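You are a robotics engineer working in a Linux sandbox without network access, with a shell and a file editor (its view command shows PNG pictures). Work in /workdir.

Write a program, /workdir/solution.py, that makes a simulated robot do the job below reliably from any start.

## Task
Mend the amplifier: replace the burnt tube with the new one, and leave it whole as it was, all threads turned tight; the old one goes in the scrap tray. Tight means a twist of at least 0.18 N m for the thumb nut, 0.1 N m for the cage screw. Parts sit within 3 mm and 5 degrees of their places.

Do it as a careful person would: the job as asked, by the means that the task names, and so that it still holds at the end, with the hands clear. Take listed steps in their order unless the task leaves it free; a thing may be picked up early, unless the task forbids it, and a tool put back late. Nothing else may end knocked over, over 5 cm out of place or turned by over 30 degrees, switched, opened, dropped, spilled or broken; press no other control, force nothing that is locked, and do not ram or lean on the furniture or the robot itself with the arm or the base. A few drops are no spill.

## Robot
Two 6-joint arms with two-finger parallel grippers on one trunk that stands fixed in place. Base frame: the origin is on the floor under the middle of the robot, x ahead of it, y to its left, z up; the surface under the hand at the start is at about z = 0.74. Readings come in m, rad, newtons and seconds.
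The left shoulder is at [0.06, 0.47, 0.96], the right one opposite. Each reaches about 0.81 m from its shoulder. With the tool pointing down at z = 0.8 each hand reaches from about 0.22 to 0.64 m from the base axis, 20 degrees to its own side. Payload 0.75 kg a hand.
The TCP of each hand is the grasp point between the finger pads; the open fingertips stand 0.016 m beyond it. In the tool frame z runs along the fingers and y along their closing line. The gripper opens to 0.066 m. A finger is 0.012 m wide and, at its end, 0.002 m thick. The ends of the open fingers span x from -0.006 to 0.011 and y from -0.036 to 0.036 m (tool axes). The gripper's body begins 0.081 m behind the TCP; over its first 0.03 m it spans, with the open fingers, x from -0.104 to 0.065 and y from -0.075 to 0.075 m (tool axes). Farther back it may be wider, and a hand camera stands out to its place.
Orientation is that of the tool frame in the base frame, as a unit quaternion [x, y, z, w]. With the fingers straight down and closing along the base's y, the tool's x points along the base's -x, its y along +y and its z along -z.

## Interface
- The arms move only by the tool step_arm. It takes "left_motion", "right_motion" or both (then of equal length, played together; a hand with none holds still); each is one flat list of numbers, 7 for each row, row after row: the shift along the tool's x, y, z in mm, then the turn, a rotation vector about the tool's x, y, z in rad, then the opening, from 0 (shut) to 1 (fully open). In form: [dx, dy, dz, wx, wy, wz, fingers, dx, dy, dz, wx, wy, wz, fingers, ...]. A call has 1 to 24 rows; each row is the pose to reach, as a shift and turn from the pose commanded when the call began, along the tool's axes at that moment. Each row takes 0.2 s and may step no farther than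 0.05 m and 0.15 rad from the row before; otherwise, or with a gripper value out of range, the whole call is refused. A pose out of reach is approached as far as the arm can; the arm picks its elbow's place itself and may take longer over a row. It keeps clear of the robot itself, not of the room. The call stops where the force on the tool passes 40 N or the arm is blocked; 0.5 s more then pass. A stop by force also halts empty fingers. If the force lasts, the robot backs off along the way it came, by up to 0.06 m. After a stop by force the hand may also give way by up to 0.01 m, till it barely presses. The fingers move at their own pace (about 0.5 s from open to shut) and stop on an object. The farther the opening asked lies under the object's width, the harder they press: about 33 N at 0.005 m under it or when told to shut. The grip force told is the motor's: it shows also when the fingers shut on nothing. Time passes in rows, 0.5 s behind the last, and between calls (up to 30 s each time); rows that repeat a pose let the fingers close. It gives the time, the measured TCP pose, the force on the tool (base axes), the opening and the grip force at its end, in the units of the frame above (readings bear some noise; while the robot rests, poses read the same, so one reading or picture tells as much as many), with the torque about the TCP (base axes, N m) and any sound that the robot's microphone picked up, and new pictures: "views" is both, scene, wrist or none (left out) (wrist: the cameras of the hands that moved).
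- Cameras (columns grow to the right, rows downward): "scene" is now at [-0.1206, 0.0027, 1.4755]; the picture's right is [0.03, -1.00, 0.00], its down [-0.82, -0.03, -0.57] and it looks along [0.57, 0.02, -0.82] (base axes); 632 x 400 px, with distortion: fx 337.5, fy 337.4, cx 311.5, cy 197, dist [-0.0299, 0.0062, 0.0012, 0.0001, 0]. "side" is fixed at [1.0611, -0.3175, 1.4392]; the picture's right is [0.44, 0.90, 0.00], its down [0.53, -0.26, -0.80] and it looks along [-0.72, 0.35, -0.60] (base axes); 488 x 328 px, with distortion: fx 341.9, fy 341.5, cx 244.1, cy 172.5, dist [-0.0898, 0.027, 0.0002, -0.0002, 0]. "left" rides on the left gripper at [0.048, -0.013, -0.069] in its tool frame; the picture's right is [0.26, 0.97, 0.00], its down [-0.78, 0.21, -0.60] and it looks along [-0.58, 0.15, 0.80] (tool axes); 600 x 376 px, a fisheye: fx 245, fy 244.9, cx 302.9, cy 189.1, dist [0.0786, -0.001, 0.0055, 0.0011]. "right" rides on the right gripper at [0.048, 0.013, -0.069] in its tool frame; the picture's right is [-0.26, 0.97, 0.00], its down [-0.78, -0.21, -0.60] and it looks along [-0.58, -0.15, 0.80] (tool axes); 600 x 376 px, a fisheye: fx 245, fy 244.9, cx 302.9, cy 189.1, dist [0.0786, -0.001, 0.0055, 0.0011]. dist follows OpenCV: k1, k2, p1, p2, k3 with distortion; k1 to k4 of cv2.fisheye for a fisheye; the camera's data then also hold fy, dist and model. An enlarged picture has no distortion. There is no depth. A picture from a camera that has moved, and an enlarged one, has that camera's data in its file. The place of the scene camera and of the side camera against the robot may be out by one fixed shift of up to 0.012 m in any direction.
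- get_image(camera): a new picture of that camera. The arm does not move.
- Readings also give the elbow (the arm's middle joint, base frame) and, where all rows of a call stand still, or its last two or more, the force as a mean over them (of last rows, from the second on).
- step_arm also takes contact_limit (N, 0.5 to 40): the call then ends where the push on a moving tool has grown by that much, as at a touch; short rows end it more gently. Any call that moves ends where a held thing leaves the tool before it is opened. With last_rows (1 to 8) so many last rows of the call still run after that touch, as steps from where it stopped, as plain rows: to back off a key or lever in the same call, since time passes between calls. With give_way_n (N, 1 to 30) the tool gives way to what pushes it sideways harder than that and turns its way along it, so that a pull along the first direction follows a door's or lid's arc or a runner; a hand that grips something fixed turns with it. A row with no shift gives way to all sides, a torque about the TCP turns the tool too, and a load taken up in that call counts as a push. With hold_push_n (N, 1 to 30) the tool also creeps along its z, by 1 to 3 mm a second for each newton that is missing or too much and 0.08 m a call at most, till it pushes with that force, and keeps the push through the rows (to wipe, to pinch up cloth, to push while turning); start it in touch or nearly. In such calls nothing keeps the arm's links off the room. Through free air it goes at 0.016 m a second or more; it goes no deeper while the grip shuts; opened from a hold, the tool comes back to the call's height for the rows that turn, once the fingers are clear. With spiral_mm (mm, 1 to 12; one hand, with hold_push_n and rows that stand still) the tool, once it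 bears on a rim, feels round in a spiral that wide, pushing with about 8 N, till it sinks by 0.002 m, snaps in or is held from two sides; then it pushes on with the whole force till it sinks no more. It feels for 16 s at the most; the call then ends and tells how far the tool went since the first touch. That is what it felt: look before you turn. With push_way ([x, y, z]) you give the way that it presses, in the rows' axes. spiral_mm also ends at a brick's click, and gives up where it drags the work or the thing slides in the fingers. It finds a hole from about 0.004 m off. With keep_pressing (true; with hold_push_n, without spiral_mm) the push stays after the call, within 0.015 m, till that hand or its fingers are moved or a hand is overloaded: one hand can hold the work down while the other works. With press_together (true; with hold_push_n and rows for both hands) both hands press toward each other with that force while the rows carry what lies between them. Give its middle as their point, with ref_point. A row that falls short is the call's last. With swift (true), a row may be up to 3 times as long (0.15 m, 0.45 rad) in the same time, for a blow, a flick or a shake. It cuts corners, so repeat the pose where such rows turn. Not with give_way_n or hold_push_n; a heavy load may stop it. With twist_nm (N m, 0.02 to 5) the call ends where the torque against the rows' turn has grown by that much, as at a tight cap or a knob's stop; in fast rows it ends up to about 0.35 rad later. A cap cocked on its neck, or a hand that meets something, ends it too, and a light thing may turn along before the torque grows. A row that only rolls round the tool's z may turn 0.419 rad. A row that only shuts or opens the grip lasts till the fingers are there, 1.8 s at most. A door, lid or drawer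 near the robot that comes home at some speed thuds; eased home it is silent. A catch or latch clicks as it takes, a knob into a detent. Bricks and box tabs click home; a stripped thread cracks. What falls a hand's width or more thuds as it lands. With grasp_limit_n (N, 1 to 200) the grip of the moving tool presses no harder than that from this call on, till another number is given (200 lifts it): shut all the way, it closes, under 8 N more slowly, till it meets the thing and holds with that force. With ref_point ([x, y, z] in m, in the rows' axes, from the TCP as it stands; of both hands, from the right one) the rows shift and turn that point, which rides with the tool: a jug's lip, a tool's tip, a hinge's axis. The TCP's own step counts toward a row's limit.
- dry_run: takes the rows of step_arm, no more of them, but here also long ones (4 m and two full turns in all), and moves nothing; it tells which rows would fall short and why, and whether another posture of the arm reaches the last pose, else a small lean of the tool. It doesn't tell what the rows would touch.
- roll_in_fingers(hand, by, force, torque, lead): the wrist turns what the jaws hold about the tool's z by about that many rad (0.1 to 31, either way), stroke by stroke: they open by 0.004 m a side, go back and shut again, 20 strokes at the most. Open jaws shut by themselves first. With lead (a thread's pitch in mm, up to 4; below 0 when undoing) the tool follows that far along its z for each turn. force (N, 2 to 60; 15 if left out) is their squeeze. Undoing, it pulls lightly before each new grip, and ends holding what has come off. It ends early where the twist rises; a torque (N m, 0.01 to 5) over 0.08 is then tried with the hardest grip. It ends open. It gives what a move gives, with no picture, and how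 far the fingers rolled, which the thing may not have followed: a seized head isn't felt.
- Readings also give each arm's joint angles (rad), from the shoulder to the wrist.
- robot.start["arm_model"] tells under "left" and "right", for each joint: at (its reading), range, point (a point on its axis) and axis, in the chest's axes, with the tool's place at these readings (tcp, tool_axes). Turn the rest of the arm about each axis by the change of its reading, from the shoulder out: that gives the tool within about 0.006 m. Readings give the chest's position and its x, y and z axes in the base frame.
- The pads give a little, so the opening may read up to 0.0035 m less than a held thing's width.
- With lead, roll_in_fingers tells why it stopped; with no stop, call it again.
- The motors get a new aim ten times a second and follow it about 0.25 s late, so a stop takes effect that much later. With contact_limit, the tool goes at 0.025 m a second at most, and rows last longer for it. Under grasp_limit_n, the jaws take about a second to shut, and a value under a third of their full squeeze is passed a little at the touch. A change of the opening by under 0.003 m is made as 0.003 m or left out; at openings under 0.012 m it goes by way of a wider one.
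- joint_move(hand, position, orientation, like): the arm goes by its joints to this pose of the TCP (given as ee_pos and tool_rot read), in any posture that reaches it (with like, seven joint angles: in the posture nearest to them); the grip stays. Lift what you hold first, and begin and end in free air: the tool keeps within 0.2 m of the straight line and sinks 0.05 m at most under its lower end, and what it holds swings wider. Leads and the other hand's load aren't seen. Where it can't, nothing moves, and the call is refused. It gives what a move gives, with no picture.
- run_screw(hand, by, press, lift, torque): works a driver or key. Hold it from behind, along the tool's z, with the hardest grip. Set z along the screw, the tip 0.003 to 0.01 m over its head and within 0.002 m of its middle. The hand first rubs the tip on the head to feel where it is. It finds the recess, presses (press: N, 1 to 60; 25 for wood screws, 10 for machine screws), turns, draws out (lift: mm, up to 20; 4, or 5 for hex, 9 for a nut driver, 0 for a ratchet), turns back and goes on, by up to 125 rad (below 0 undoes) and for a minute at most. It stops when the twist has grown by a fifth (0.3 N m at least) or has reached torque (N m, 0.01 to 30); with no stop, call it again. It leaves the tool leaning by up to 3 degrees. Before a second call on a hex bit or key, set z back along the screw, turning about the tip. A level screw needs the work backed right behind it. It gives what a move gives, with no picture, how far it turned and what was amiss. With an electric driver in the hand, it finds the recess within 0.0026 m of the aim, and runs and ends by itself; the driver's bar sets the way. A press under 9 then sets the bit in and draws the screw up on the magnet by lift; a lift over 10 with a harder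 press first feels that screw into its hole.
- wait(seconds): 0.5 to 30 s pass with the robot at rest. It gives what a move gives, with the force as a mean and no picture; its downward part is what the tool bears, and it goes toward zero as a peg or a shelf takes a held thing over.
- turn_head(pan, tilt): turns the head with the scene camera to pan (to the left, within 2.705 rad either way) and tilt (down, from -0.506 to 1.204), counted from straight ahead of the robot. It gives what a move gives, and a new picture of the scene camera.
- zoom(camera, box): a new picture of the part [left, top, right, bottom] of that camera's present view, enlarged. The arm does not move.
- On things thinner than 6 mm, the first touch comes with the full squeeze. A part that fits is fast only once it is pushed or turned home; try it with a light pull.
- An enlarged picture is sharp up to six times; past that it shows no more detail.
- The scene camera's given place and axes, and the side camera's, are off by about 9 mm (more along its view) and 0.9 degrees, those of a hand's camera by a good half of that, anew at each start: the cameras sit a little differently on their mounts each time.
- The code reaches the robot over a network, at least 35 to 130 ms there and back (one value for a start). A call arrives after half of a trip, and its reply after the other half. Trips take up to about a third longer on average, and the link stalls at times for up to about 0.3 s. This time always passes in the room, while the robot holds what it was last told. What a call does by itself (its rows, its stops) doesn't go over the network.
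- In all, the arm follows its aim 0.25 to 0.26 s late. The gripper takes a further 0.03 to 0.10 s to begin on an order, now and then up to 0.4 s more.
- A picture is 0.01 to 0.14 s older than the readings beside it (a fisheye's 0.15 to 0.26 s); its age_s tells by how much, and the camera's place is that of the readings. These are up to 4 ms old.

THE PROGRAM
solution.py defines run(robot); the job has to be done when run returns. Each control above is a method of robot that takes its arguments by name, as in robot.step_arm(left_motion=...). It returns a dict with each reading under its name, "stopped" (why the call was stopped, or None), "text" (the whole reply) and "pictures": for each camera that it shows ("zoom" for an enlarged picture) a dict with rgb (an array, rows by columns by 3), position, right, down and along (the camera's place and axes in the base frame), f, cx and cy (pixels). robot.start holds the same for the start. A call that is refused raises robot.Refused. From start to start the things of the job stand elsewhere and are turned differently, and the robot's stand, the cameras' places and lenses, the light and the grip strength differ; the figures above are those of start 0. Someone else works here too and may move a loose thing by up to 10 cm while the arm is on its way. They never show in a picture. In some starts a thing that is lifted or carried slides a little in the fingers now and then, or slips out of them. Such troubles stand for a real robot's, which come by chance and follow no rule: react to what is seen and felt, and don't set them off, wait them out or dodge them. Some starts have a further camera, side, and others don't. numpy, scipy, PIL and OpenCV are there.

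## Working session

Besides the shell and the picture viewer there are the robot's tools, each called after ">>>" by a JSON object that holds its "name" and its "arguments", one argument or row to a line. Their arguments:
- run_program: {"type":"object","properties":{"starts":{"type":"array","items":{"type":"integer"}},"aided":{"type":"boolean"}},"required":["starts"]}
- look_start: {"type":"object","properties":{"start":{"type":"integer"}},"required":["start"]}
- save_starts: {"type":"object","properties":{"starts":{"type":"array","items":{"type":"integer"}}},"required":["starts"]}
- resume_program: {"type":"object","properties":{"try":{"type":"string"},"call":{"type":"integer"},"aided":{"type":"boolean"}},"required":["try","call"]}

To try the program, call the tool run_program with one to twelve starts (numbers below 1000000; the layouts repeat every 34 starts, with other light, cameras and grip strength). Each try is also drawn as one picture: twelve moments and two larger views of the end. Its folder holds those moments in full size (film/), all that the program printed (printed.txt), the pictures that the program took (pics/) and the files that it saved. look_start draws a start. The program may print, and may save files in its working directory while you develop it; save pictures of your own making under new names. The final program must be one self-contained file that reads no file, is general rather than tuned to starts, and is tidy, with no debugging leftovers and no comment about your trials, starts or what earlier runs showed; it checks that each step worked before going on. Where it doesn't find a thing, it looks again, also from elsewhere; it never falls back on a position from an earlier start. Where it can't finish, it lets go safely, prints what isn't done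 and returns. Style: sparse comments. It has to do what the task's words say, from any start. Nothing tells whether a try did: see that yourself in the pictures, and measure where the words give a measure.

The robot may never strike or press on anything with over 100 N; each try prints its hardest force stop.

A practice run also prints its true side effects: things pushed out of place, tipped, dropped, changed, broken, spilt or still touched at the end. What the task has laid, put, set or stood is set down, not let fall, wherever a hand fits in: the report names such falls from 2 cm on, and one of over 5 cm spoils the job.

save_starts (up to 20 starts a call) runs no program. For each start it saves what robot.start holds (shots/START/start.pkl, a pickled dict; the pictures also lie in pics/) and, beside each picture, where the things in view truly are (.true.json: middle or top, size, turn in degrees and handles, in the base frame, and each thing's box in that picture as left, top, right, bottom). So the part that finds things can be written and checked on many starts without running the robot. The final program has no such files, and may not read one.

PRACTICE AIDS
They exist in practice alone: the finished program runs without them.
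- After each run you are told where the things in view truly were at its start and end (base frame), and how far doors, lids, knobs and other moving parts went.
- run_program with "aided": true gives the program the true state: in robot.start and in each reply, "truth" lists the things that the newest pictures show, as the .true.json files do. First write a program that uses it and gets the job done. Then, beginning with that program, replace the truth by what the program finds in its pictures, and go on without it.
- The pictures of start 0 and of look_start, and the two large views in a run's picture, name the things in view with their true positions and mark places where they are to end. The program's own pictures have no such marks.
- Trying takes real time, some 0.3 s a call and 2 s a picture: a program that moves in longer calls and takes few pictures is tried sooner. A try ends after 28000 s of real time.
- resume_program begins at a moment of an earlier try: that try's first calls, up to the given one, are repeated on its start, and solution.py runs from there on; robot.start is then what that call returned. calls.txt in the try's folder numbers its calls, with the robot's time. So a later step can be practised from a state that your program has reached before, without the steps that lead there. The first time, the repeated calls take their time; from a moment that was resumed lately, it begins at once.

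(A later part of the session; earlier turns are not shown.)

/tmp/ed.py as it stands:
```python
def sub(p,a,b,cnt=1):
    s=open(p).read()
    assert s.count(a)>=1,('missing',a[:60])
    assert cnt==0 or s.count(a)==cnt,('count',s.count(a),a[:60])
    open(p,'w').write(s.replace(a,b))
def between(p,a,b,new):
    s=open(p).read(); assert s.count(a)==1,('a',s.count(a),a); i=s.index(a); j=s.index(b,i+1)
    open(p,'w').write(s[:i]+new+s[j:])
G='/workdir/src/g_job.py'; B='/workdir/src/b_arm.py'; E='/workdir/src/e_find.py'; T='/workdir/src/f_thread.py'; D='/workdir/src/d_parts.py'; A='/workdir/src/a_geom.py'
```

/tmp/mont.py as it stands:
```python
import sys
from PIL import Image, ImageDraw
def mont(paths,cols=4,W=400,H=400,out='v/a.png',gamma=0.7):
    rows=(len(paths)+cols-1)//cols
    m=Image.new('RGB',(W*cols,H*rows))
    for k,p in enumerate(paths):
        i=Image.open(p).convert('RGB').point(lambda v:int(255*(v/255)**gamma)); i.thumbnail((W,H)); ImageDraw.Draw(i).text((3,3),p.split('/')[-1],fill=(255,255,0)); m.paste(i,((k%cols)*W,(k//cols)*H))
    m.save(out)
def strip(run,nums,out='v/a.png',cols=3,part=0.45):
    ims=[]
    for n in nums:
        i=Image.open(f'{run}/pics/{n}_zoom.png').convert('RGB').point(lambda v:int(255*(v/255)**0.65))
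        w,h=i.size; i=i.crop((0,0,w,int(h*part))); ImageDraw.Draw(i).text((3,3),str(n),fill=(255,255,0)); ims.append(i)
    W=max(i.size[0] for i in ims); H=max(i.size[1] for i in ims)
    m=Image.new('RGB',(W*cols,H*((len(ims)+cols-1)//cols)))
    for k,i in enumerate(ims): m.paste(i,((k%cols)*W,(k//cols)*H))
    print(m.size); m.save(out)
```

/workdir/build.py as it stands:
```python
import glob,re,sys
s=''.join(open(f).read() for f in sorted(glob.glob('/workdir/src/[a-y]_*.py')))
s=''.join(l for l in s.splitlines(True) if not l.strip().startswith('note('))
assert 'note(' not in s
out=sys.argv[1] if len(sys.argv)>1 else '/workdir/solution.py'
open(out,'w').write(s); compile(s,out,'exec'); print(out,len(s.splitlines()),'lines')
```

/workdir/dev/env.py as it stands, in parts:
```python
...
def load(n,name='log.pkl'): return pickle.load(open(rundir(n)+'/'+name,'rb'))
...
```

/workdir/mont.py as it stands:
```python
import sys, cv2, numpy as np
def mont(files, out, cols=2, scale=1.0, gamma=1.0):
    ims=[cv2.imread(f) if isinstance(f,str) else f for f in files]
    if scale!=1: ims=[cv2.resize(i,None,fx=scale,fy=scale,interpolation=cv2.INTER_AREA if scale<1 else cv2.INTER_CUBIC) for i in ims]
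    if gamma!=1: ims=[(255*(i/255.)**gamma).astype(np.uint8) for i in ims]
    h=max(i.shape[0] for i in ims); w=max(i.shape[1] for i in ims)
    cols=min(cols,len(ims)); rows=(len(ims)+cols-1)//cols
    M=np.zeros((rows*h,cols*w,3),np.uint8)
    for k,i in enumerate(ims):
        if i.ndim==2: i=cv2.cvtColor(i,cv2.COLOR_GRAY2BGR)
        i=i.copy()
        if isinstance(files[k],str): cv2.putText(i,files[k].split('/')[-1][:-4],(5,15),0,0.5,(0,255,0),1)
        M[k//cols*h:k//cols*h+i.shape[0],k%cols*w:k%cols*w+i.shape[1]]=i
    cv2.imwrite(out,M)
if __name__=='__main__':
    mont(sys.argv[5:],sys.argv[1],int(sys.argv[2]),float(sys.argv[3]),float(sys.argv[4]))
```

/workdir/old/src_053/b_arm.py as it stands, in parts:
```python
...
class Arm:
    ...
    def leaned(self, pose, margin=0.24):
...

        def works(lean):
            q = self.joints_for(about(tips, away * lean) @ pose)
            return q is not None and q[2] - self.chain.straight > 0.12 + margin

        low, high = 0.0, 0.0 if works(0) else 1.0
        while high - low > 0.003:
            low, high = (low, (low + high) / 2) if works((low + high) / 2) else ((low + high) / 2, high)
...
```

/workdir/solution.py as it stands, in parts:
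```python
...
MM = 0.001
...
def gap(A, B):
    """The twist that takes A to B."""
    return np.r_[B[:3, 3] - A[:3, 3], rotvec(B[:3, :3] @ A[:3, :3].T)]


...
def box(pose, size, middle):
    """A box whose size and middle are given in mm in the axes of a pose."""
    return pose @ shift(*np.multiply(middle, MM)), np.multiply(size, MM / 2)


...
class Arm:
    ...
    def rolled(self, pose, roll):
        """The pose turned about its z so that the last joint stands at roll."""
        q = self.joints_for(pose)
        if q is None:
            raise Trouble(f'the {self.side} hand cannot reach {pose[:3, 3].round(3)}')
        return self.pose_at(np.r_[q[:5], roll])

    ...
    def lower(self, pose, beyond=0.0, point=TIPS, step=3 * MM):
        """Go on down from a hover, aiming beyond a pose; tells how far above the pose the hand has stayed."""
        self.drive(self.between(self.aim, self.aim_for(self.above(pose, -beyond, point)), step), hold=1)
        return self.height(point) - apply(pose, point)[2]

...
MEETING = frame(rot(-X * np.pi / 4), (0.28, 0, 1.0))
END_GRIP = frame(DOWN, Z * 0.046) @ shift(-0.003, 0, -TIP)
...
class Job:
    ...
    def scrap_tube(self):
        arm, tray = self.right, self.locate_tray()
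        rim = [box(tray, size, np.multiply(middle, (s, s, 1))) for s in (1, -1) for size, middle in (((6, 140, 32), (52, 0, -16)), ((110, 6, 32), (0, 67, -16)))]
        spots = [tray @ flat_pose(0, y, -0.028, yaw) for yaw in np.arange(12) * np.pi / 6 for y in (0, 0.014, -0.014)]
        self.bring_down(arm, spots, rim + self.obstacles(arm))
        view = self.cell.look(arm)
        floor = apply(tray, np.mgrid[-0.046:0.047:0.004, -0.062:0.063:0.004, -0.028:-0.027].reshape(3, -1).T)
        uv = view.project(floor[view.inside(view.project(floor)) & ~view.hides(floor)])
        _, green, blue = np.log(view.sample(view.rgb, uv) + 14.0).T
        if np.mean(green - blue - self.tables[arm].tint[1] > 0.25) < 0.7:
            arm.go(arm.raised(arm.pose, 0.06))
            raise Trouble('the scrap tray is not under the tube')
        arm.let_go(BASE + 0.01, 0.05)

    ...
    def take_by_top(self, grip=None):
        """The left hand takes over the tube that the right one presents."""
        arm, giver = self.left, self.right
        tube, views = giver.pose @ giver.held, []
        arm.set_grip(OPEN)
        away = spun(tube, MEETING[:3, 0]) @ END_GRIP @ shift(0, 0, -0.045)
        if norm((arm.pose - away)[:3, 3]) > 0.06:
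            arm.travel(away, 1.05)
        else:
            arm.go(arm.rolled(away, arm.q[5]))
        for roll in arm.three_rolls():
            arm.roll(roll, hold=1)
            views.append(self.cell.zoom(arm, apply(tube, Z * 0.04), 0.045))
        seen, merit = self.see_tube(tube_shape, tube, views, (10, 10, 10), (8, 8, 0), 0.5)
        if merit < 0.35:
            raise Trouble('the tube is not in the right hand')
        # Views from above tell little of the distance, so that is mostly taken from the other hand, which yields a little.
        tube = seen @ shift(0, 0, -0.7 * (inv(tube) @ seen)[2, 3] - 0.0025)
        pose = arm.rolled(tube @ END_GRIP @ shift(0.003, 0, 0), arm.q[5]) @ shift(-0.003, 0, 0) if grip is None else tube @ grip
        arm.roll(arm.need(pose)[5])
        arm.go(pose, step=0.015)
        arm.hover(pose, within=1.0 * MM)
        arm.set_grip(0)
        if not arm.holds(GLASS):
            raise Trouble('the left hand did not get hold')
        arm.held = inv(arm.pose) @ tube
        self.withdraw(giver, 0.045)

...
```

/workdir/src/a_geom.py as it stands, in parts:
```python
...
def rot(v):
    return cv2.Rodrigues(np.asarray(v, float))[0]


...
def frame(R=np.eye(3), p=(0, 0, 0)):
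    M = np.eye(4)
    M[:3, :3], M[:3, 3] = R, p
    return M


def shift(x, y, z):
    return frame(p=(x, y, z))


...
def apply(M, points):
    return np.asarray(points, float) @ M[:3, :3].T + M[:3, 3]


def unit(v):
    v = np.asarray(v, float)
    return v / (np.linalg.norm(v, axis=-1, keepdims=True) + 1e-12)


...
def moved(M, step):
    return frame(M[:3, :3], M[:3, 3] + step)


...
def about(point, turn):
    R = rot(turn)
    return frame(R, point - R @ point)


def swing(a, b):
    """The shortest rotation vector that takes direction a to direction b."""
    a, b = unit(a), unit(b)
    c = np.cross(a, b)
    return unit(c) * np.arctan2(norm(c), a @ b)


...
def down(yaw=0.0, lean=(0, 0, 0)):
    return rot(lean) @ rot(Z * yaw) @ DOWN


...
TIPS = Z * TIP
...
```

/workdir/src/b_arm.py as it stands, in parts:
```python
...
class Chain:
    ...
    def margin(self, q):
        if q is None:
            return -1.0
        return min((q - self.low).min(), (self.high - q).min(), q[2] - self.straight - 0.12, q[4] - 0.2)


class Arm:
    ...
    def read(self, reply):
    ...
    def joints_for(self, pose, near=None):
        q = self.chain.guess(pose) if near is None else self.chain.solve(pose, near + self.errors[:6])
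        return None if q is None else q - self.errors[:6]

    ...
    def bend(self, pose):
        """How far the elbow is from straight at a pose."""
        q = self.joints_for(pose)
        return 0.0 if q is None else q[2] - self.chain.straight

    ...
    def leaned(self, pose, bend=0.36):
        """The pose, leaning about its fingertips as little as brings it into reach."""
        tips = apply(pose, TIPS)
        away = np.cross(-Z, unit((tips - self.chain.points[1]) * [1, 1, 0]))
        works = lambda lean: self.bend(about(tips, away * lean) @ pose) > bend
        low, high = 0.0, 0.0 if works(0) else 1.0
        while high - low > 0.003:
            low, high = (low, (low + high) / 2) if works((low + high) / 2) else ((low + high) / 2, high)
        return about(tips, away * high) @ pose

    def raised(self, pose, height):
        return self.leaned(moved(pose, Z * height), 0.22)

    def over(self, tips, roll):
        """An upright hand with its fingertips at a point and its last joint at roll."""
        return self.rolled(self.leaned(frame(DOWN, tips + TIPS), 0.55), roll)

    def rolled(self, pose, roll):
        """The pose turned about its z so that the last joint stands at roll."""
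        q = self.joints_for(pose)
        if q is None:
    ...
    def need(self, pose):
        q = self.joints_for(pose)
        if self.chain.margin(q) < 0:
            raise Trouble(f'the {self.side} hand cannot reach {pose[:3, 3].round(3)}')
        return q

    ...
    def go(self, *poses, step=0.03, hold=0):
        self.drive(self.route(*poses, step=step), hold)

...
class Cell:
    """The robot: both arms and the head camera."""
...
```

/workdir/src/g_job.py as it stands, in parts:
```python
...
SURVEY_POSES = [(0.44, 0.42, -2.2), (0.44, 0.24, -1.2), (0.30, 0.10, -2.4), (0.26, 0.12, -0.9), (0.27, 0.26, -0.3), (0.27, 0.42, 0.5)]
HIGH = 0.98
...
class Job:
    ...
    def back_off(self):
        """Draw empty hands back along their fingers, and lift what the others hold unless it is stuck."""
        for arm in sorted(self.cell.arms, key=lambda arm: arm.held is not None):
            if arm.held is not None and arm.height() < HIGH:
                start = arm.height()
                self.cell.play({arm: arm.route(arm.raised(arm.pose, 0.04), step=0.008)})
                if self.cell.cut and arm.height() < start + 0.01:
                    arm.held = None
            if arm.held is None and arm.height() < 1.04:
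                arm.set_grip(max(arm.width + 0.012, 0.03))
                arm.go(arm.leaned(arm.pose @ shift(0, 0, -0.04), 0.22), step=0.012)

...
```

```bash
cd /workdir && cat dev/env.py | head -30; ls runs/108_start661; cat runs/108_start661/pics/355_right.json | head -c 900; echo; grep -n "def rest" -A16 src/g_job.py; grep -n "def grasp" -A28 src/g_job.py
```

```text
import glob as _g, pickle, sys, time, os
import types
sol=types.ModuleType('sol'); sys.modules['sol']=sol
for _f in sorted(_g.glob('/workdir/src/[a-y]_*.py')): exec(compile(open(_f).read(),_f,'exec'),sol.__dict__)
globals().update({k:v for k,v in sol.__dict__.items() if not k.startswith('__')})
np.set_printoptions(precision=4,suppress=True,linewidth=170)
class Rec:
    def __init__(s,robot):
        s.robot=robot; s.log=[('start',{},robot.start)]; s.Refused=robot.Refused; s.start=robot.start
    def __getattr__(s,name):
        def f(**kw):
            r=getattr(s.robot,name)(**kw); s.log.append((name,kw,r)); return r
        return f
    def save(s,fn='log.pkl'): pickle.dump(s.log,open(fn,'wb'))
def rundir(n): return _g.glob(f'/workdir/runs/{n:03d}_*')[0]
def load(n,name='log.pkl'): return pickle.load(open(rundir(n)+'/'+name,'rb'))
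def truth(start):
    import json; out={}
    for f in _g.glob(f'/workdir/shots/{start%34}/pics/*.true.json'):
        for t in json.load(open(f))['things']:
            n=t['name']
            if n=='tube' and t['tilt']>10: n='new tube'
            out[n]=t
    return out
def start_no(): return int(os.getcwd().split('start')[-1].split('_')[0])
SHOTS={}
def keep(name,v):
    SHOTS[name]=dict(rgb=v.rgb,focal=v.focal,centre=v.centre,model=v.model,dist=v.dist,pose=v.pose.copy(),tool=v.owner.pose if hasattr(v.owner,'pose') else None); 
    os.makedirs('s',exist_ok=True); cv2.imwrite(f's/{name}.png',v.rgb[...,::-1]); return v
def shot(d):
calls.txt
film
film.png
pics
printed.txt
solution.py
{"position": [0.3396, -0.1512, 1.0141], "right": [0.9995, -0.0267, -0.0175], "down": [-0.0114, -0.811, 0.585], "along": [-0.0298, -0.5845, -0.8109], "f": 245.0, "cx": 302.9, "cy": 189.1, "fy": 244.9, "dist": [0.0786, -0.001, 0.0055, 0.0011], "model": "fisheye", "age_s": 0.238}
51:    def rest(self, arm):
52-        arm.travel(frame(down(-0.5 * arm.sign), (0.3, 0.38 * arm.sign, 1.06)), HIGH + 0.03)
53-
54-    def survey(self, arm):
55-        """New pictures of a hand's side of the table."""
56-        self.rest(self.right if arm is self.left else self.left)
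57-        if arm.held is None:
58-            arm.set_grip(OPEN)
59-        views = []
60-        for x, y, yaw in SURVEY_POSES:
61-            upright = down(arm.sign * yaw)
62-            arm.travel(arm.leaned(frame(rot(upright[:, 1] * 0.3) @ upright, (x, arm.sign * y, 1.05))), HIGH + 0.03, hold=2)
63-            views.append(self.cell.look(arm))
64-        if arm.held is None:
65-            self.views[arm] = views
66-        return views
67-
186:    def grasp(self, arm, pose, part, width, clear, spare=0.016, within=1.2 * MM):
187-        """Bring an empty hand down on a part by way of a clear height, and take hold."""
188-        arm.set_grip(width + spare)
189-        arm.travel(arm.above(pose, clear + 0.014), HIGH)
190-        arm.hover(pose, clear, within=1.5 * MM)
191-        if arm.lower(pose, step=6 * MM) > 4 * MM:
192-            arm.go(arm.above(pose, clear + 0.014))
193-            raise Trouble('something is in the way of the fingers')
194-        if norm(gap(arm.pose, pose)[:3] * [1, 1, 0.4]) > within:
195-            arm.hover(pose, within=within, upright=0.4)
196-        arm.set_grip(0)
197-        if not arm.holds(width):
198-            arm.let_go(width + spare, clear + 0.014)
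199-            raise Trouble('the fingers did not get hold')
200-        arm.held = inv(arm.pose) @ part
201-        arm.held[1, 3] = 0
202-
203-    def elbow_room(self):
204-        """Tall boxes round the small parked parts, which the cage has to leave to the hand."""
205-        return [box(pose, (part.size[0] + 74, part.size[1] + 74, 280), (0, 0, 0)) for part, pose in self.parked.items() if part is not CAGE]
206-
207-    def cage_way(self, end):
208-        """Poses that take the held cage up and across to over a pose, level all the way, and turn it far from the amplifier."""
209-        arm, start, amp = self.left, self.left.pose, self.amp[self.left]
210-        line = np.linspace(start[:3, 3], end[:3, 3], 8) * [1, 1, 0] + Z * STRAP
211-        leaving = norm((end - amp)[:2, 3]) > norm((start - amp)[:2, 3])
212-        shares = [(0, 0)] * int(leaving) + [(0.6 * leaving + 0.4 * t, t) for t in np.linspace(0, 1, 6)] + [(1, 1)] * int(not leaving)
213-        for height in (0.235, 0.21, 0.185, 0.16) if clearance(line, self.leaflet) < 0.15 else (0.16,):
214-            start, end = (moved(M, Z * (STRAP + height - (M @ arm.held)[2, 3])) for M in (start, end))
```

```bash
cd /workdir && cat dev/drv.py; cat dev/sol_dev.py
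```

```text
# development driver: logs, overlays, checkpoints
exec(open('/workdir/dev/env.py').read())
import traceback, inspect, io
class Bot:
    def __init__(s,robot): s.robot=robot; s.start=robot.start; s.Refused=robot.Refused; s.n=0; s.clock=robot.start['clock']; s.last=robot.start; s.job=None; s.truth={}
    def __getattr__(s,name):
        def f(**kw):
            r=getattr(s.robot,name)(**kw); s.n+=1; s.clock=r.get('clock',s.clock); s.last=r
            for t in r.get('truth') or []: s.truth.setdefault(t['name'],[]); s.truth[t['name']]=[x for x in s.truth[t['name']] if x[0]==s.n]+[(s.n,t)]
            who=[f.function for f in inspect.stack(0)[2:8] if '/src/' in f.filename and f.function not in ('play','drive','call')][:3]
            if name=='step_arm':
                for a in s.job.cell.arms:
                    if a.side+'_motion' in kw:
                        a.read(r); LOG.write(f"{s.n} {s.clock:.1f} {a.side[0]} {'<'.join(who)} n={len(kw[a.side+'_motion'])//7} tip={(apply(a.pose,TIPS)*1000).round(1)} tilt={np.degrees(a.pose[:2,2]).round(1)} q6={a.q[5]:.3f} bend={a.q[2]-a.chain.straight:.2f} w={a.width*1000:.1f} sq={a.squeeze:.0f} F={np.array(r[a.side+'_ft_force'])} {extra(r)}\n")
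            else: LOG.write(f"{s.n} {s.clock:.1f} {name} {'<'.join(who)} {extra(r)[:200] if name not in ('zoom','get_image') else ''}\n")
            LOG.flush()
            return r
        return f
def note(*a):
    if a[0]=='TROUBLE':
        tb=traceback.extract_tb(a[1].__traceback__); a=(*a,type(a[1]).__name__,[f'{f.name}:{f.lineno}' for f in tb[1:]]); print('   at call',BOT.n,a[2:])
    LOG.write('# '+' '.join(str(x) for x in a)+'\n')
_fit=sol.fit; FITS=[]
def fit_logged(shape,pose,views,shifts,turns=(0,0,0),grain=0.2,**k):
    M,q=_fit(shape,pose,views,shifts,turns,grain,**k); g=gap(pose,M); name=getattr(shape,'__name__','shape'); i=len(FITS)
    if name=='<lambda>' or (name=='head_shape' and shifts[0]<5): return M,q
    quiet=name in ('cage_frame_shape','cage_face_shape')
    if not quiet: note(f'fit{i} {name} v={len(views)} at {(M[:3,3]*1000).round(1)} moved {(g[:3]*1000).round(1)} {np.degrees(g[3:]).round(1)} merit {q:.2f}')
    for j,v in enumerate(views[:3]):
        try: cv2.imwrite(f'f/{i:03d}_{j}.jpg',draw(v,shape,M,300,label=f'{i} {name[:-6]} {q:.2f}'))
        except Exception as e: note('draw',e)
    for v in views:
        if not hasattr(v,'vid'): v.vid=len(SHOTS); keep(v.vid,v)
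    FITS.append(dict(name=name,guess=pose,pose=M,merit=q,views=[v.vid for v in views],shifts=shifts,turns=turns,grain=grain))
    return M,q
_place=sol.Arm.place
def place_logged(self,*a,**k):
    m=_place(self,*a,**k); LOG.write(f'#   miss {(m*1000).round(1)} bias {(self.bias*1000).round(1)}\n'); return m
sol.Arm.place=place_logged
sol.fit=fit_logged; sol.note=note
def save(job,bot,name):
    class P(pickle.Pickler):
        def persistent_id(s,o): return 'bot' if o is bot else ('part:'+o.name if isinstance(o,sol.Part) else None)
    for vs in job.views.values():
        for v in vs: v.cache={}; v.__dict__.pop('fingers',None)
    with open(f'ck_{bot.clock:.1f}_{name}.pkl','wb') as f: P(f).dump(job)
class OldPart: pass
def restore(bot,ck=None):
    n=start_no(); fs=_g.glob(ck) if ck else [f for f in sorted(_g.glob(f'/workdir/runs/*_start{n}/ck_*.pkl')) if abs(float(os.path.basename(f).split('_')[1])-bot.clock)<1.2]
    class U(pickle.Unpickler):
        def persistent_load(s,i): return bot if i=='bot' else next(p for p in vars(sol).values() if isinstance(p,sol.Part) and p.name==i[5:])
        def find_class(s,m,n): return OldPart if n=='Part' else super().find_class(m,n)
    job=U(open(fs[-1],'rb')).load(); print('restored',fs[-1])
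    for vs in job.views.values():
        for v in vs: v.__dict__.pop('vid',None)
    parts={p.name:p for p in vars(sol).values() if isinstance(p,sol.Part)}
    job.parked={parts[p.name]:M for p,M in job.parked.items()}
    job.grips={parts[p.name]:M for p,M in getattr(job,'grips',{}).items()}
    job.homes={parts[p.name]:M for p,M in getattr(job,'homes',{}).items()}
    if job.amp: job.tables={a:sol.Table(job.views[a],job.amp[a]) for a in job.cell.arms}
    if not hasattr(job.cell,'head'): job.cell.head=View(pickle.load(open(f'/workdir/shots/{n}/start.pkl','rb'))['pictures']['scene'])
    if getattr(job,'leaflet',None) is None and job.amp: job.leaflet=sol.find_leaflet(job.views.values(),job.amp[job.left])
    for t in job.threads.values(): t.free=max(0,t.height-0.004)*(0.2+0.8*t.slope)
    job.cell.__dict__.setdefault('snapped',False); job.__dict__.setdefault('posts',None); job.__dict__.setdefault('tight',{})
    for a in job.cell.arms:
        if not hasattr(a,'held'): a.held=None
        a.__dict__.setdefault('miss',np.zeros(3))
        if not hasattr(a,'bias'): a.bias=np.zeros(3); a.lead=np.zeros(6)
    return job
def stages(robot,names,after=None):
    global LOG,BOT
    LOG=open('log.txt','w'); os.makedirs('f',exist_ok=True); bot=BOT=Bot(robot); t0=time.time()
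    job=bot.job=restore(bot) if bot.clock>0 else sol.Job(bot)
    try:
        for name in names:
            label=name if isinstance(name,str) else name.__name__
            note('=====',label); getattr(job,name)() if isinstance(name,str) else name(job)
            job.cell.call('wait',seconds=0.5); save(job,bot,label); print(f'{label} ok t={bot.clock:.0f} n={bot.n} real={time.time()-t0:.0f}')
    except Exception as e:
        tb=traceback.extract_tb(e.__traceback__); print('FAILED',repr(e),f't={bot.clock:.0f} n={bot.n}',[f'{f.name}:{f.lineno}' for f in tb[1:]])
    finally:
        pickle.dump(SHOTS,open('shots.pkl','wb')); pickle.dump(FITS,open('fits.pkl','wb'))
def snap(job,tag,point=None,radius=0.16,names=()):
    """scene-camera picture (enlarged round a point) and the truth of named things"""
    cell=job.cell; os.makedirs('s',exist_ok=True)
    if not hasattr(job,'scene'): job.scene=View(pickle.load(open(f'/workdir/shots/{start_no()%34}/start.pkl','rb'))['pictures']['scene'])
    lens=job.scene; uv=lens.project(np.array(point)+radius*np.vstack([lens.pose[:3,:2].T*[[1],[0.7]],-lens.pose[:3,:2].T*[[1],[0.7]]]))
    r=cell.call('zoom',camera='scene',box=[int(v) for v in (*uv.min(0).clip(0),*np.minimum(uv.max(0),lens.size))]); cv2.imwrite(f's/{tag}.jpg',(255*(r['pictures']['zoom']['rgb'][...,::-1]/255.)**0.7).astype(np.uint8))
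    note('snap',tag,[(t['name'],t['centre'],t['yaw'],t['tilt']) for t in r.get('truth') or [] if t['name'] in names])
def hand(job,arm,tag,names=()):
    os.makedirs('s',exist_ok=True); r=job.cell.call('get_image',camera=arm.side); v=View(r['pictures'][arm.side],arm); keep(tag,v)
    cv2.imwrite(f's/{tag}.jpg',(255*(v.rgb[...,::-1]/255.)**0.7).astype(np.uint8))
    note('hand',tag,[(t['name'],t['centre'],t['yaw'],t['tilt']) for t in r.get('truth') or [] if t['name'] in names]); return v
NAMES=['cal','amp','u0','u1','cageoff','p0','nutoff','p1','baroff','which','scrap','p2','new','p3','baron','nuton','nuttight','p4','cageon','d0','d1']
def full(robot,until=None,start=None,ck=None,prep=None):
    """the solution's own step loop, with logs and checkpoints"""
    global LOG,BOT
    LOG=open('log.txt','w'); os.makedirs('f',exist_ok=True); bot=BOT=Bot(robot); t0=time.time()
    job=bot.job=restore(bot,ck) if bot.clock>0 else sol.Job(bot); job.__dict__.setdefault('done',0); line=[]
    if 'part' not in job.__dict__:
        job.part=None; job.cell.fallen=None; job.done+=job.done>7
        for k in ('head_error','deck','burnt'): job.__dict__.setdefault(k,None)
    if start is not None: job.done=NAMES.index(start)
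    if bot.clock>0:
        for a in job.cell.arms: a.read(robot.start)
    try:
        for k,(text,step) in enumerate(job.steps()):
            if k<job.done: continue
            note('=====',NAMES[k])
            if prep:
                def step(real=step,todo=[prep]):
                    if todo: todo.pop()(job); raise Trouble('resumed')
                    real()
                prep=None
            if not job.attempt(text,step): print('GAVE UP at',NAMES[k]); break
            job.done=k+1; job.cell.call('wait',seconds=0.5); save(job,bot,NAMES[k]); line.append(f'{NAMES[k]}@{bot.n}')
            if NAMES[k] in SNAPS: snap(job,NAMES[k],job.amp[job.left][:3,3]-Z*0.07,0.17,SNAPS[NAMES[k]])
            if NAMES[k]==until: break
        if until is None: job.attempt('empty',job.empty_hands); job.attempt('clear',job.clear_hands)
    except Exception as e:
        tb=traceback.extract_tb(e.__traceback__); print('FAILED',repr(e),[f'{f.name}:{f.lineno}' for f in tb[1:]])
        try:
            job.cell.call('wait',seconds=1.0); r=job.cell.call('get_image',camera='scene'); cv2.imwrite('fail.png',r['pictures']['scene']['rgb'][...,::-1])
        except Exception as e: print(e)
    finally:
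        print(line[-1:],f't={bot.clock:.0f} n={bot.n} real={time.time()-t0:.0f} cpu={time.process_time():.0f}')
        pickle.dump(SHOTS,open('shots.pkl','wb')); pickle.dump(FITS,open('fits.pkl','wb'))
SNAPS={}
exec(open('/workdir/dev/drv.py').read())
def run(robot): full(robot)
```

```bash
cd /workdir && cat > /tmp/t1.py <<'EOF'
exec(open('/workdir/dev/env.py').read())
st=pickle.load(open('/workdir/shots/15/start.pkl','rb'))
class R: start=st
cell=Cell(R()); arm=cell.right; c=arm.chain
print(c.low,c.high,c.straight, HIGH)
for lean in (55,58,61,64):
  for yaw in (0,np.pi/2,np.pi,-np.pi/2):
    R_=rot(Y*np.radians(lean))@down(yaw)
    for p in ((0.368,-0.3,0.80),(0.368,-0.3,0.988),(0.438,-0.297,0.846)):
        M=frame(R_,p); q=arm.joints_for(M)
        if yaw==0: print(lean,p,M[:3,2].round(2),None if q is None else q.round(2),round(c.margin(q),3))
EOF
python /tmp/t1.py
```

```text
[-3.0543 -1.8151  0.0349 -3.0543 -1.8326 -3.0543] [3.0543 1.2217 3.1067 3.0543 2.1991 3.0543] 0.19619517806776887 0.98
55 (0.368, -0.3, 0.8) [-0.82  0.   -0.57] [0.35 0.88 1.38 0.29 1.81 0.27] 0.339
55 (0.368, -0.3, 0.988) [-0.82  0.   -0.57] [0.35 0.57 1.27 0.35 2.21 0.42] -0.009
55 (0.438, -0.297, 0.846) [-0.82  0.   -0.57] [0.31 1.03 0.9  0.3  2.13 0.34] 0.066
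58 (0.368, -0.3, 0.8) [-0.85  0.   -0.53] [0.34 0.92 1.34 0.3  1.86 0.27] 0.305
58 (0.368, -0.3, 0.988) [-0.85  0.   -0.53] [0.34 0.6  1.25 0.37 2.25 0.43] -0.05
58 (0.438, -0.297, 0.846) [-0.85  0.   -0.53] [0.31 1.07 0.84 0.32 2.2  0.36] 0.004
61 (0.368, -0.3, 0.8) [-0.87  0.   -0.48] [0.34 0.95 1.3  0.31 1.91 0.28] 0.27
61 (0.368, -0.3, 0.988) [-0.87  0.   -0.48] [0.34 0.63 1.23 0.4  2.29 0.44] -0.089
61 (0.438, -0.297, 0.846) [-0.87  0.   -0.48] [0.3  1.11 0.79 0.34 2.26 0.37] -0.059
64 (0.368, -0.3, 0.8) [-0.9   0.   -0.44] [0.34 0.99 1.26 0.33 1.97 0.28] 0.232
64 (0.368, -0.3, 0.988) [-0.9   0.   -0.44] [0.34 0.65 1.21 0.42 2.33 0.45] -0.127
64 (0.438, -0.297, 0.846) [-0.9   0.   -0.44] [0.3  1.16 0.73 0.37 2.32 0.39] -0.121
```

```bash
cd /workdir && cat > /tmp/e4.py <<'EOF'
exec(open('/tmp/ed.py').read())
sub(B,'''    def raised(self, pose, height):
        return self.leaned(moved(pose, Z * height), 0.22)
''','''    def raised(self, pose, height):
        """The pose higher up, leaning where the elbow needs it and more upright where the wrist does."""
        pose = self.leaned(moved(pose, Z * height), 0.22)
        for _ in range(12):
            q = self.joints_for(pose)
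            if q is None or q[4] < self.chain.high[4] - 0.06:
                break
            pose = about(apply(pose, TIPS), 0.05 * unit(swing(pose[:3, 2], -Z))) @ pose
        return pose
''')
sub(G,"arm.go(arm.leaned(arm.pose @ shift(0, 0, -0.04), 0.22), step=0.012)","arm.go(arm.raised(arm.pose @ shift(0, 0, -0.04), 0), step=0.012)")
EOF
python /tmp/e4.py; cat >> /tmp/t1.py <<'EOF'
print()
for lean in (58,61,64,75):
    M=frame(rot(Y*np.radians(lean))@down(0),(0.368,-0.3,0.80)); P=arm.raised(M,0.19); print(lean,P[:3,2].round(2),P[:3,3].round(3),c.margin(arm.joints_for(P)))
# does it touch the usual poses?
for a in cell.arms:
    for x,y,yaw in SURVEY_POSES:
        u=down(a.sign*yaw); M=a.leaned(frame(rot(u[:,1]*0.3)@u,(x,a.sign*y,1.05))); print(a.side,a.joints_for(M).round(2))
    print('rest',a.joints_for(frame(down(-0.5*a.sign),(0.3,0.38*a.sign,1.06))).round(2))
for p in ((0.36,0.06,1.15),(0.46,-0.04,1.15),(0.3,0.48,1.15),(0.25,0.3,1.18),(0.46,0.48,1.18)):
    print(p,cell.left.joints_for(frame(down(0),p)))
EOF
python /tmp/t1.py | tail -22; grep -n "MEETING =" src/*.py; grep -n "raised(" src/*.py | wc -l
```

```text
61 [-0.73  0.   -0.69] [ 0.366 -0.3    0.993] 0.09974030505518305
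64 [-0.73  0.   -0.68] [ 0.365 -0.3    0.994] 0.09662256229645383
75 [-0.72  0.   -0.69] [ 0.364 -0.3    0.997] 0.09756163223832814
left [ 0.28  0.    1.63 -0.29  1.41 -1.89]
left [ 0.62  0.5   0.92 -0.18  1.97 -0.63]
left [ 1.12  0.34  1.18 -0.29  1.71 -1.31]
left [1.03 0.36 1.13 0.04 1.94 0.14]
left [ 0.71 -0.03  1.67  0.12  1.78  0.41]
left [ 0.08 -0.31  1.96  0.17  1.75  0.59]
rest [ 0.36 -0.34  1.92 -0.    1.56 -0.14]
right [ 0.28 -0.    1.64 -0.29  1.41 -1.89]
right [ 0.62  0.5   0.92 -0.18  1.97 -0.63]
right [ 1.12  0.34  1.18 -0.29  1.71 -1.31]
right [1.03 0.36 1.13 0.04 1.94 0.14]
right [ 0.71 -0.03  1.67  0.12  1.78  0.41]
right [ 0.08 -0.31  1.96  0.17  1.75  0.59]
rest [ 0.36 -0.34  1.92 -0.    1.56 -0.14]
(0.36, 0.06, 1.15) None
(0.46, -0.04, 1.15) None
(0.3, 0.48, 1.15) [-0.0419 -0.3488  1.6242 -0.      1.8669 -0.0427]
(0.25, 0.3, 1.18) [ 0.7292 -0.2685  1.4475  0.0006  1.9631  0.7287]
(0.46, 0.48, 1.18) [-0.0252  0.2755  0.7829 -0.      2.084  -0.0259]
src/g_job.py:15:MEETING = frame(rot(-X * np.pi / 4), (0.28, 0, 1.0))
14
```

```bash
cd /workdir && cp old/src_108/b_arm.py src/b_arm.py && cat > /tmp/e5.py <<'EOF'
exec(open('/tmp/ed.py').read())
sub(B,'''        works = lambda lean: self.bend(about(tips, away * lean) @ pose) > bend
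        low,''','''
        def works(lean):
            q = self.joints_for(about(tips, away * lean) @ pose)
            return q is not None and q[2] - self.chain.straight > bend and q[4] < self.chain.high[4] - 0.06

        low,''')
sub(B,'"""The pose, leaning about its fingertips as little as brings it into reach."""','"""The pose, leaning outward about its fingertips as little as the elbow and the wrist need."""')
sub(G,"arm.go(arm.raised(arm.pose @ shift(0, 0, -0.04), 0), step=0.012)","arm.go(arm.leaned(arm.pose @ shift(0, 0, -0.04), 0.22), step=0.012)")
EOF
python /tmp/e5.py; python /tmp/t1.py | sed -n '14,19p'; sed -n '/def leaned/,/def over/p' src/b_arm.py; for s in 656 658 665; do cat runs/108_start$s/printed.txt; done
```

```text
58 [-0.78  0.04 -0.63] [ 0.367 -0.301  0.992] 0.060178069535465895
61 [-0.78  0.06 -0.63] [ 0.366 -0.301  0.992] 0.0606862841775162
64 [-0.78  0.07 -0.62] [ 0.366 -0.301  0.993] 0.060298382802173034
75 [-0.79  0.1  -0.61] [ 0.365 -0.302  0.996] 0.06124949832091442
left [ 0.28  0.    1.63 -0.29  1.41 -1.89]
    def leaned(self, pose, bend=0.36):
        """The pose, leaning outward about its fingertips as little as the elbow and the wrist need."""
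        tips = apply(pose, TIPS)
        away = np.cross(-Z, unit((tips - self.chain.points[1]) * [1, 1, 0]))

        def works(lean):
            q = self.joints_for(about(tips, away * lean) @ pose)
            return q is not None and q[2] - self.chain.straight > bend and q[4] < self.chain.high[4] - 0.06

        low, high = 0.0, 0.0 if works(0) else 1.0
        while high - low > 0.003:
            low, high = (low, (low + high) / 2) if works((low + high) / 2) else ((low + high) / 2, high)
        return about(tips, away * high) @ pose

    def raised(self, pose, height):
        return self.leaned(moved(pose, Z * height), 0.22)

    def over(self, tips, roll):
take the retainer bar off: something is in the way of the fingers
The amplifier is mended.
plug the new tube in: the left hand cannot reach [0.279 0.04  1.029]
The amplifier is mended.
take the retainer bar off: something is in the way of the fingers
take the retainer bar off: something is in the way of the fingers
The amplifier is mended.
```

```bash
cd /workdir && for d in runs/09[4-9]_* runs/10[0128]_*; do [ -f $d/printed.txt ] && grep -v "mended\|restored\|^\[\|at call" $d/printed.txt | sed "s/\[.*\]//" | uniq -c | sed "s|^|$(basename $d) |"; done | cut -c1-130 | tail -60; grep -n "END_GRIP =" src/*.py
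```

```text
094_start453       1 35
094_start453       1 00 
094_start453       1 03 
094_start453       1 06 
094_start453       1 09 
094_start453       1 12 
094_start453       1 15 
094_start453       1 18 
094_start453       1 21 
094_start453       1 24 
094_start453       1 27 
094_start453       1 30 
094_start453       1 33 
094_start453       1 36 
095_start605       1 plug the new tube in: resumed
095_start605       3 plug the new tube in: the left hand cannot reach 
095_start605       1 plug the new tube in: the tube is not in sight
095_start605       1 GAVE UP at new
096_start605       1 plug the new tube in: resumed
096_start605       1 plug the new tube in: something has slipped out of the left hand
096_start605       3 plug the new tube in: the tube is not in sight
096_start605       1 GAVE UP at new
097_start605       1 plug the new tube in: resumed
098_start609       1 plug the new tube in: the new tube does not go into its socket the right way
098_start609       4 plug the new tube in: the left hand did not get hold
098_start609       1 GAVE UP at new
099_start609       1 plug the new tube in: the tube is not in the right hand
101_start633       1 put the thumb nut back: the fingers did not get hold
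101_start635       1 take the retainer bar off: something is in the way of the fingers
101_start635       1 plug the new tube in: something has slipped out of the right hand
102_start644       1 put the burnt tube in the scrap tray: the right hand did not get hold
102_start644       1 plug the new tube in: the right hand did not get hold
102_start646       1 plug the new tube in: the right hand did not get hold
102_start646       6 tighten the right cage screw: a cage screw does not stand in its hole
102_start646       1 Not done: tighten the right cage screw
102_start647       1 put the retainer bar back: the fingers did not get hold
102_start647       5 put the retainer bar back: the retainer bar cannot be taken up
102_start647       1 Not done: put the retainer bar back; put the thumb nut back; tighten the thumb nut; see whether the amplifier
102_start649       1 take the thumb nut off: something has slipped out of the left hand
102_start650       1 take the thumb nut off: something has slipped out of the left hand
102_start650       1 put the cage back: the cage does not go down on its pins
102_start650       6 tighten the left cage screw: a cage screw does not stand in its hole
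102_start650       1 Not done: tighten the left cage screw; tighten the right cage screw
108_start656       1 take the retainer bar off: something is in the way of the fingers
108_start658       1 plug the new tube in: the left hand cannot reach 
108_start661       6 plug the new tube in: the right hand cannot reach 
108_start661       1 draw back: the right hand cannot reach 
108_start661       6 clear the hands: the right hand cannot reach 
108_start661       1 Not done: plug the new tube in; see whether the amplifier has moved; put the retainer bar back; put the thumb
108_start663       2 take the thumb nut off: something has slipped out of the left hand
108_start665       2 take the retainer bar off: something is in the way of the fingers
108_start666       1 put the thumb nut back: the fingers did not get hold
src/g_job.py:16:END_GRIP = frame(DOWN, Z * 0.046) @ shift(-0.003, 0, -TIP)
```

```bash
cd /workdir && cat > /tmp/e6.py <<'EOF'
exec(open('/tmp/ed.py').read())
sub(G,'''        pose = arm.rolled(tube @ END_GRIP @ shift(0.003, 0, 0), arm.q[5]) @ shift(-0.003, 0, 0) if grip is None else tube @ grip
        arm.roll(arm.need(pose)[5])
''','''        roll = np.clip(arm.q[5] if grip is None else arm.joints_for(tube @ grip)[5], -2.95, 2.95)
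        pose = arm.rolled(tube @ END_GRIP @ shift(0.003, 0, 0), roll) @ shift(-0.003, 0, 0)
        arm.roll(roll)
''')
sub(G,"        if arm.lower(pose, step=6 * MM) > 4 * MM:\n","        if arm.lower(pose, step=6 * MM) > 4 * MM and arm.lower(pose, 3 * MM) > 4 * MM:\n")
sub(G,'''        rim = [box(tray, size, np.multiply(middle, (s, s, 1))) for s in (1, -1) for size, middle in (((6, 140, 32), (52, 0, -16)), ((110, 6, 32), (0, 67, -16)))]
''','''        rim = [side for s in (1, -1) for side in (box(tray, (6, 140, 32), (52 * s, 0, -16)), box(tray, (110, 6, 32), (0, 67 * s, -16)))]
''')
EOF
python /tmp/e6.py; cat > /tmp/t2.py <<'EOF'
exec(open('/workdir/dev/env.py').read())
st=pickle.load(open('/workdir/shots/15/start.pkl','rb'))
class R: start=st
cell=Cell(R()); arm=cell.left
tube=MEETING@frame(rot([0.03,0.02,0.7]),(0.002,0.001,0.003))
for turn in np.arange(0,2*np.pi,np.pi/8):
    grip=frame(rot(Z*turn))@END_GRIP
    roll=np.clip(arm.joints_for(tube@grip)[5],-2.95,2.95)
    pose=arm.rolled(tube@END_GRIP@shift(0.003,0,0),roll)@shift(-0.003,0,0)
    g=gap(pose,tube@grip); print(round(turn,2),round(roll,2),(g[:3]*1000).round(2),np.degrees(g[3:]).round(2),round(arm.chain.margin(arm.joints_for(pose)),2))
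EOF
python /tmp/t2.py; python build.py && python /tmp/lint.py; cp solution.py old/solution_109.py
```

```text
0.0 1.25 [-0.02  0.02 -0.02] [0.02 0.43 0.45] 0.64
0.39 1.64 [-0.03 -0.02  0.02] [0.01 0.46 0.49] 0.64
0.79 2.03 [-0.02 -0.05  0.05] [0.   0.4  0.46] 0.63
1.18 2.43 [ 0.02 -0.09  0.08] [-0.    0.27  0.35] 0.63
1.57 2.83 [ 0.07 -0.1   0.09] [0.   0.09 0.19] 0.23
1.96 -2.95 [ 0.27  0.12 -0.13] [-0.17 -4.45 -4.53] 0.11
2.36 -2.66 [ 0.16 -0.07  0.06] [ 0.01 -0.31 -0.21] 0.4
2.75 -2.26 [ 0.18 -0.04  0.03] [ 0.02 -0.47 -0.38] 0.64
3.14 -1.87 [ 0.18 -0.02  0.  ] [ 0.04 -0.57 -0.5 ] 0.64
3.53 -1.48 [ 0.17  0.01 -0.02] [ 0.04 -0.59 -0.54] 0.64
3.93 -1.08 [ 0.15  0.02 -0.03] [ 0.05 -0.53 -0.5 ] 0.64
4.32 -0.69 [ 0.13  0.04 -0.04] [ 0.05 -0.41 -0.4 ] 0.64
4.71 -0.31 [ 0.11  0.05 -0.05] [ 0.05 -0.23 -0.23] 0.64
5.11 0.08 [ 0.08  0.05 -0.06] [ 0.05 -0.03 -0.04] 0.64
5.5 0.47 [ 0.05  0.06 -0.06] [0.04 0.17 0.16] 0.64
5.89 0.86 [ 0.01  0.04 -0.04] [0.03 0.33 0.33] 0.64
/workdir/solution.py 2391 lines
unused top set()
undefined set()
self attrs undefined {'sum'}
long lines 2 157
```

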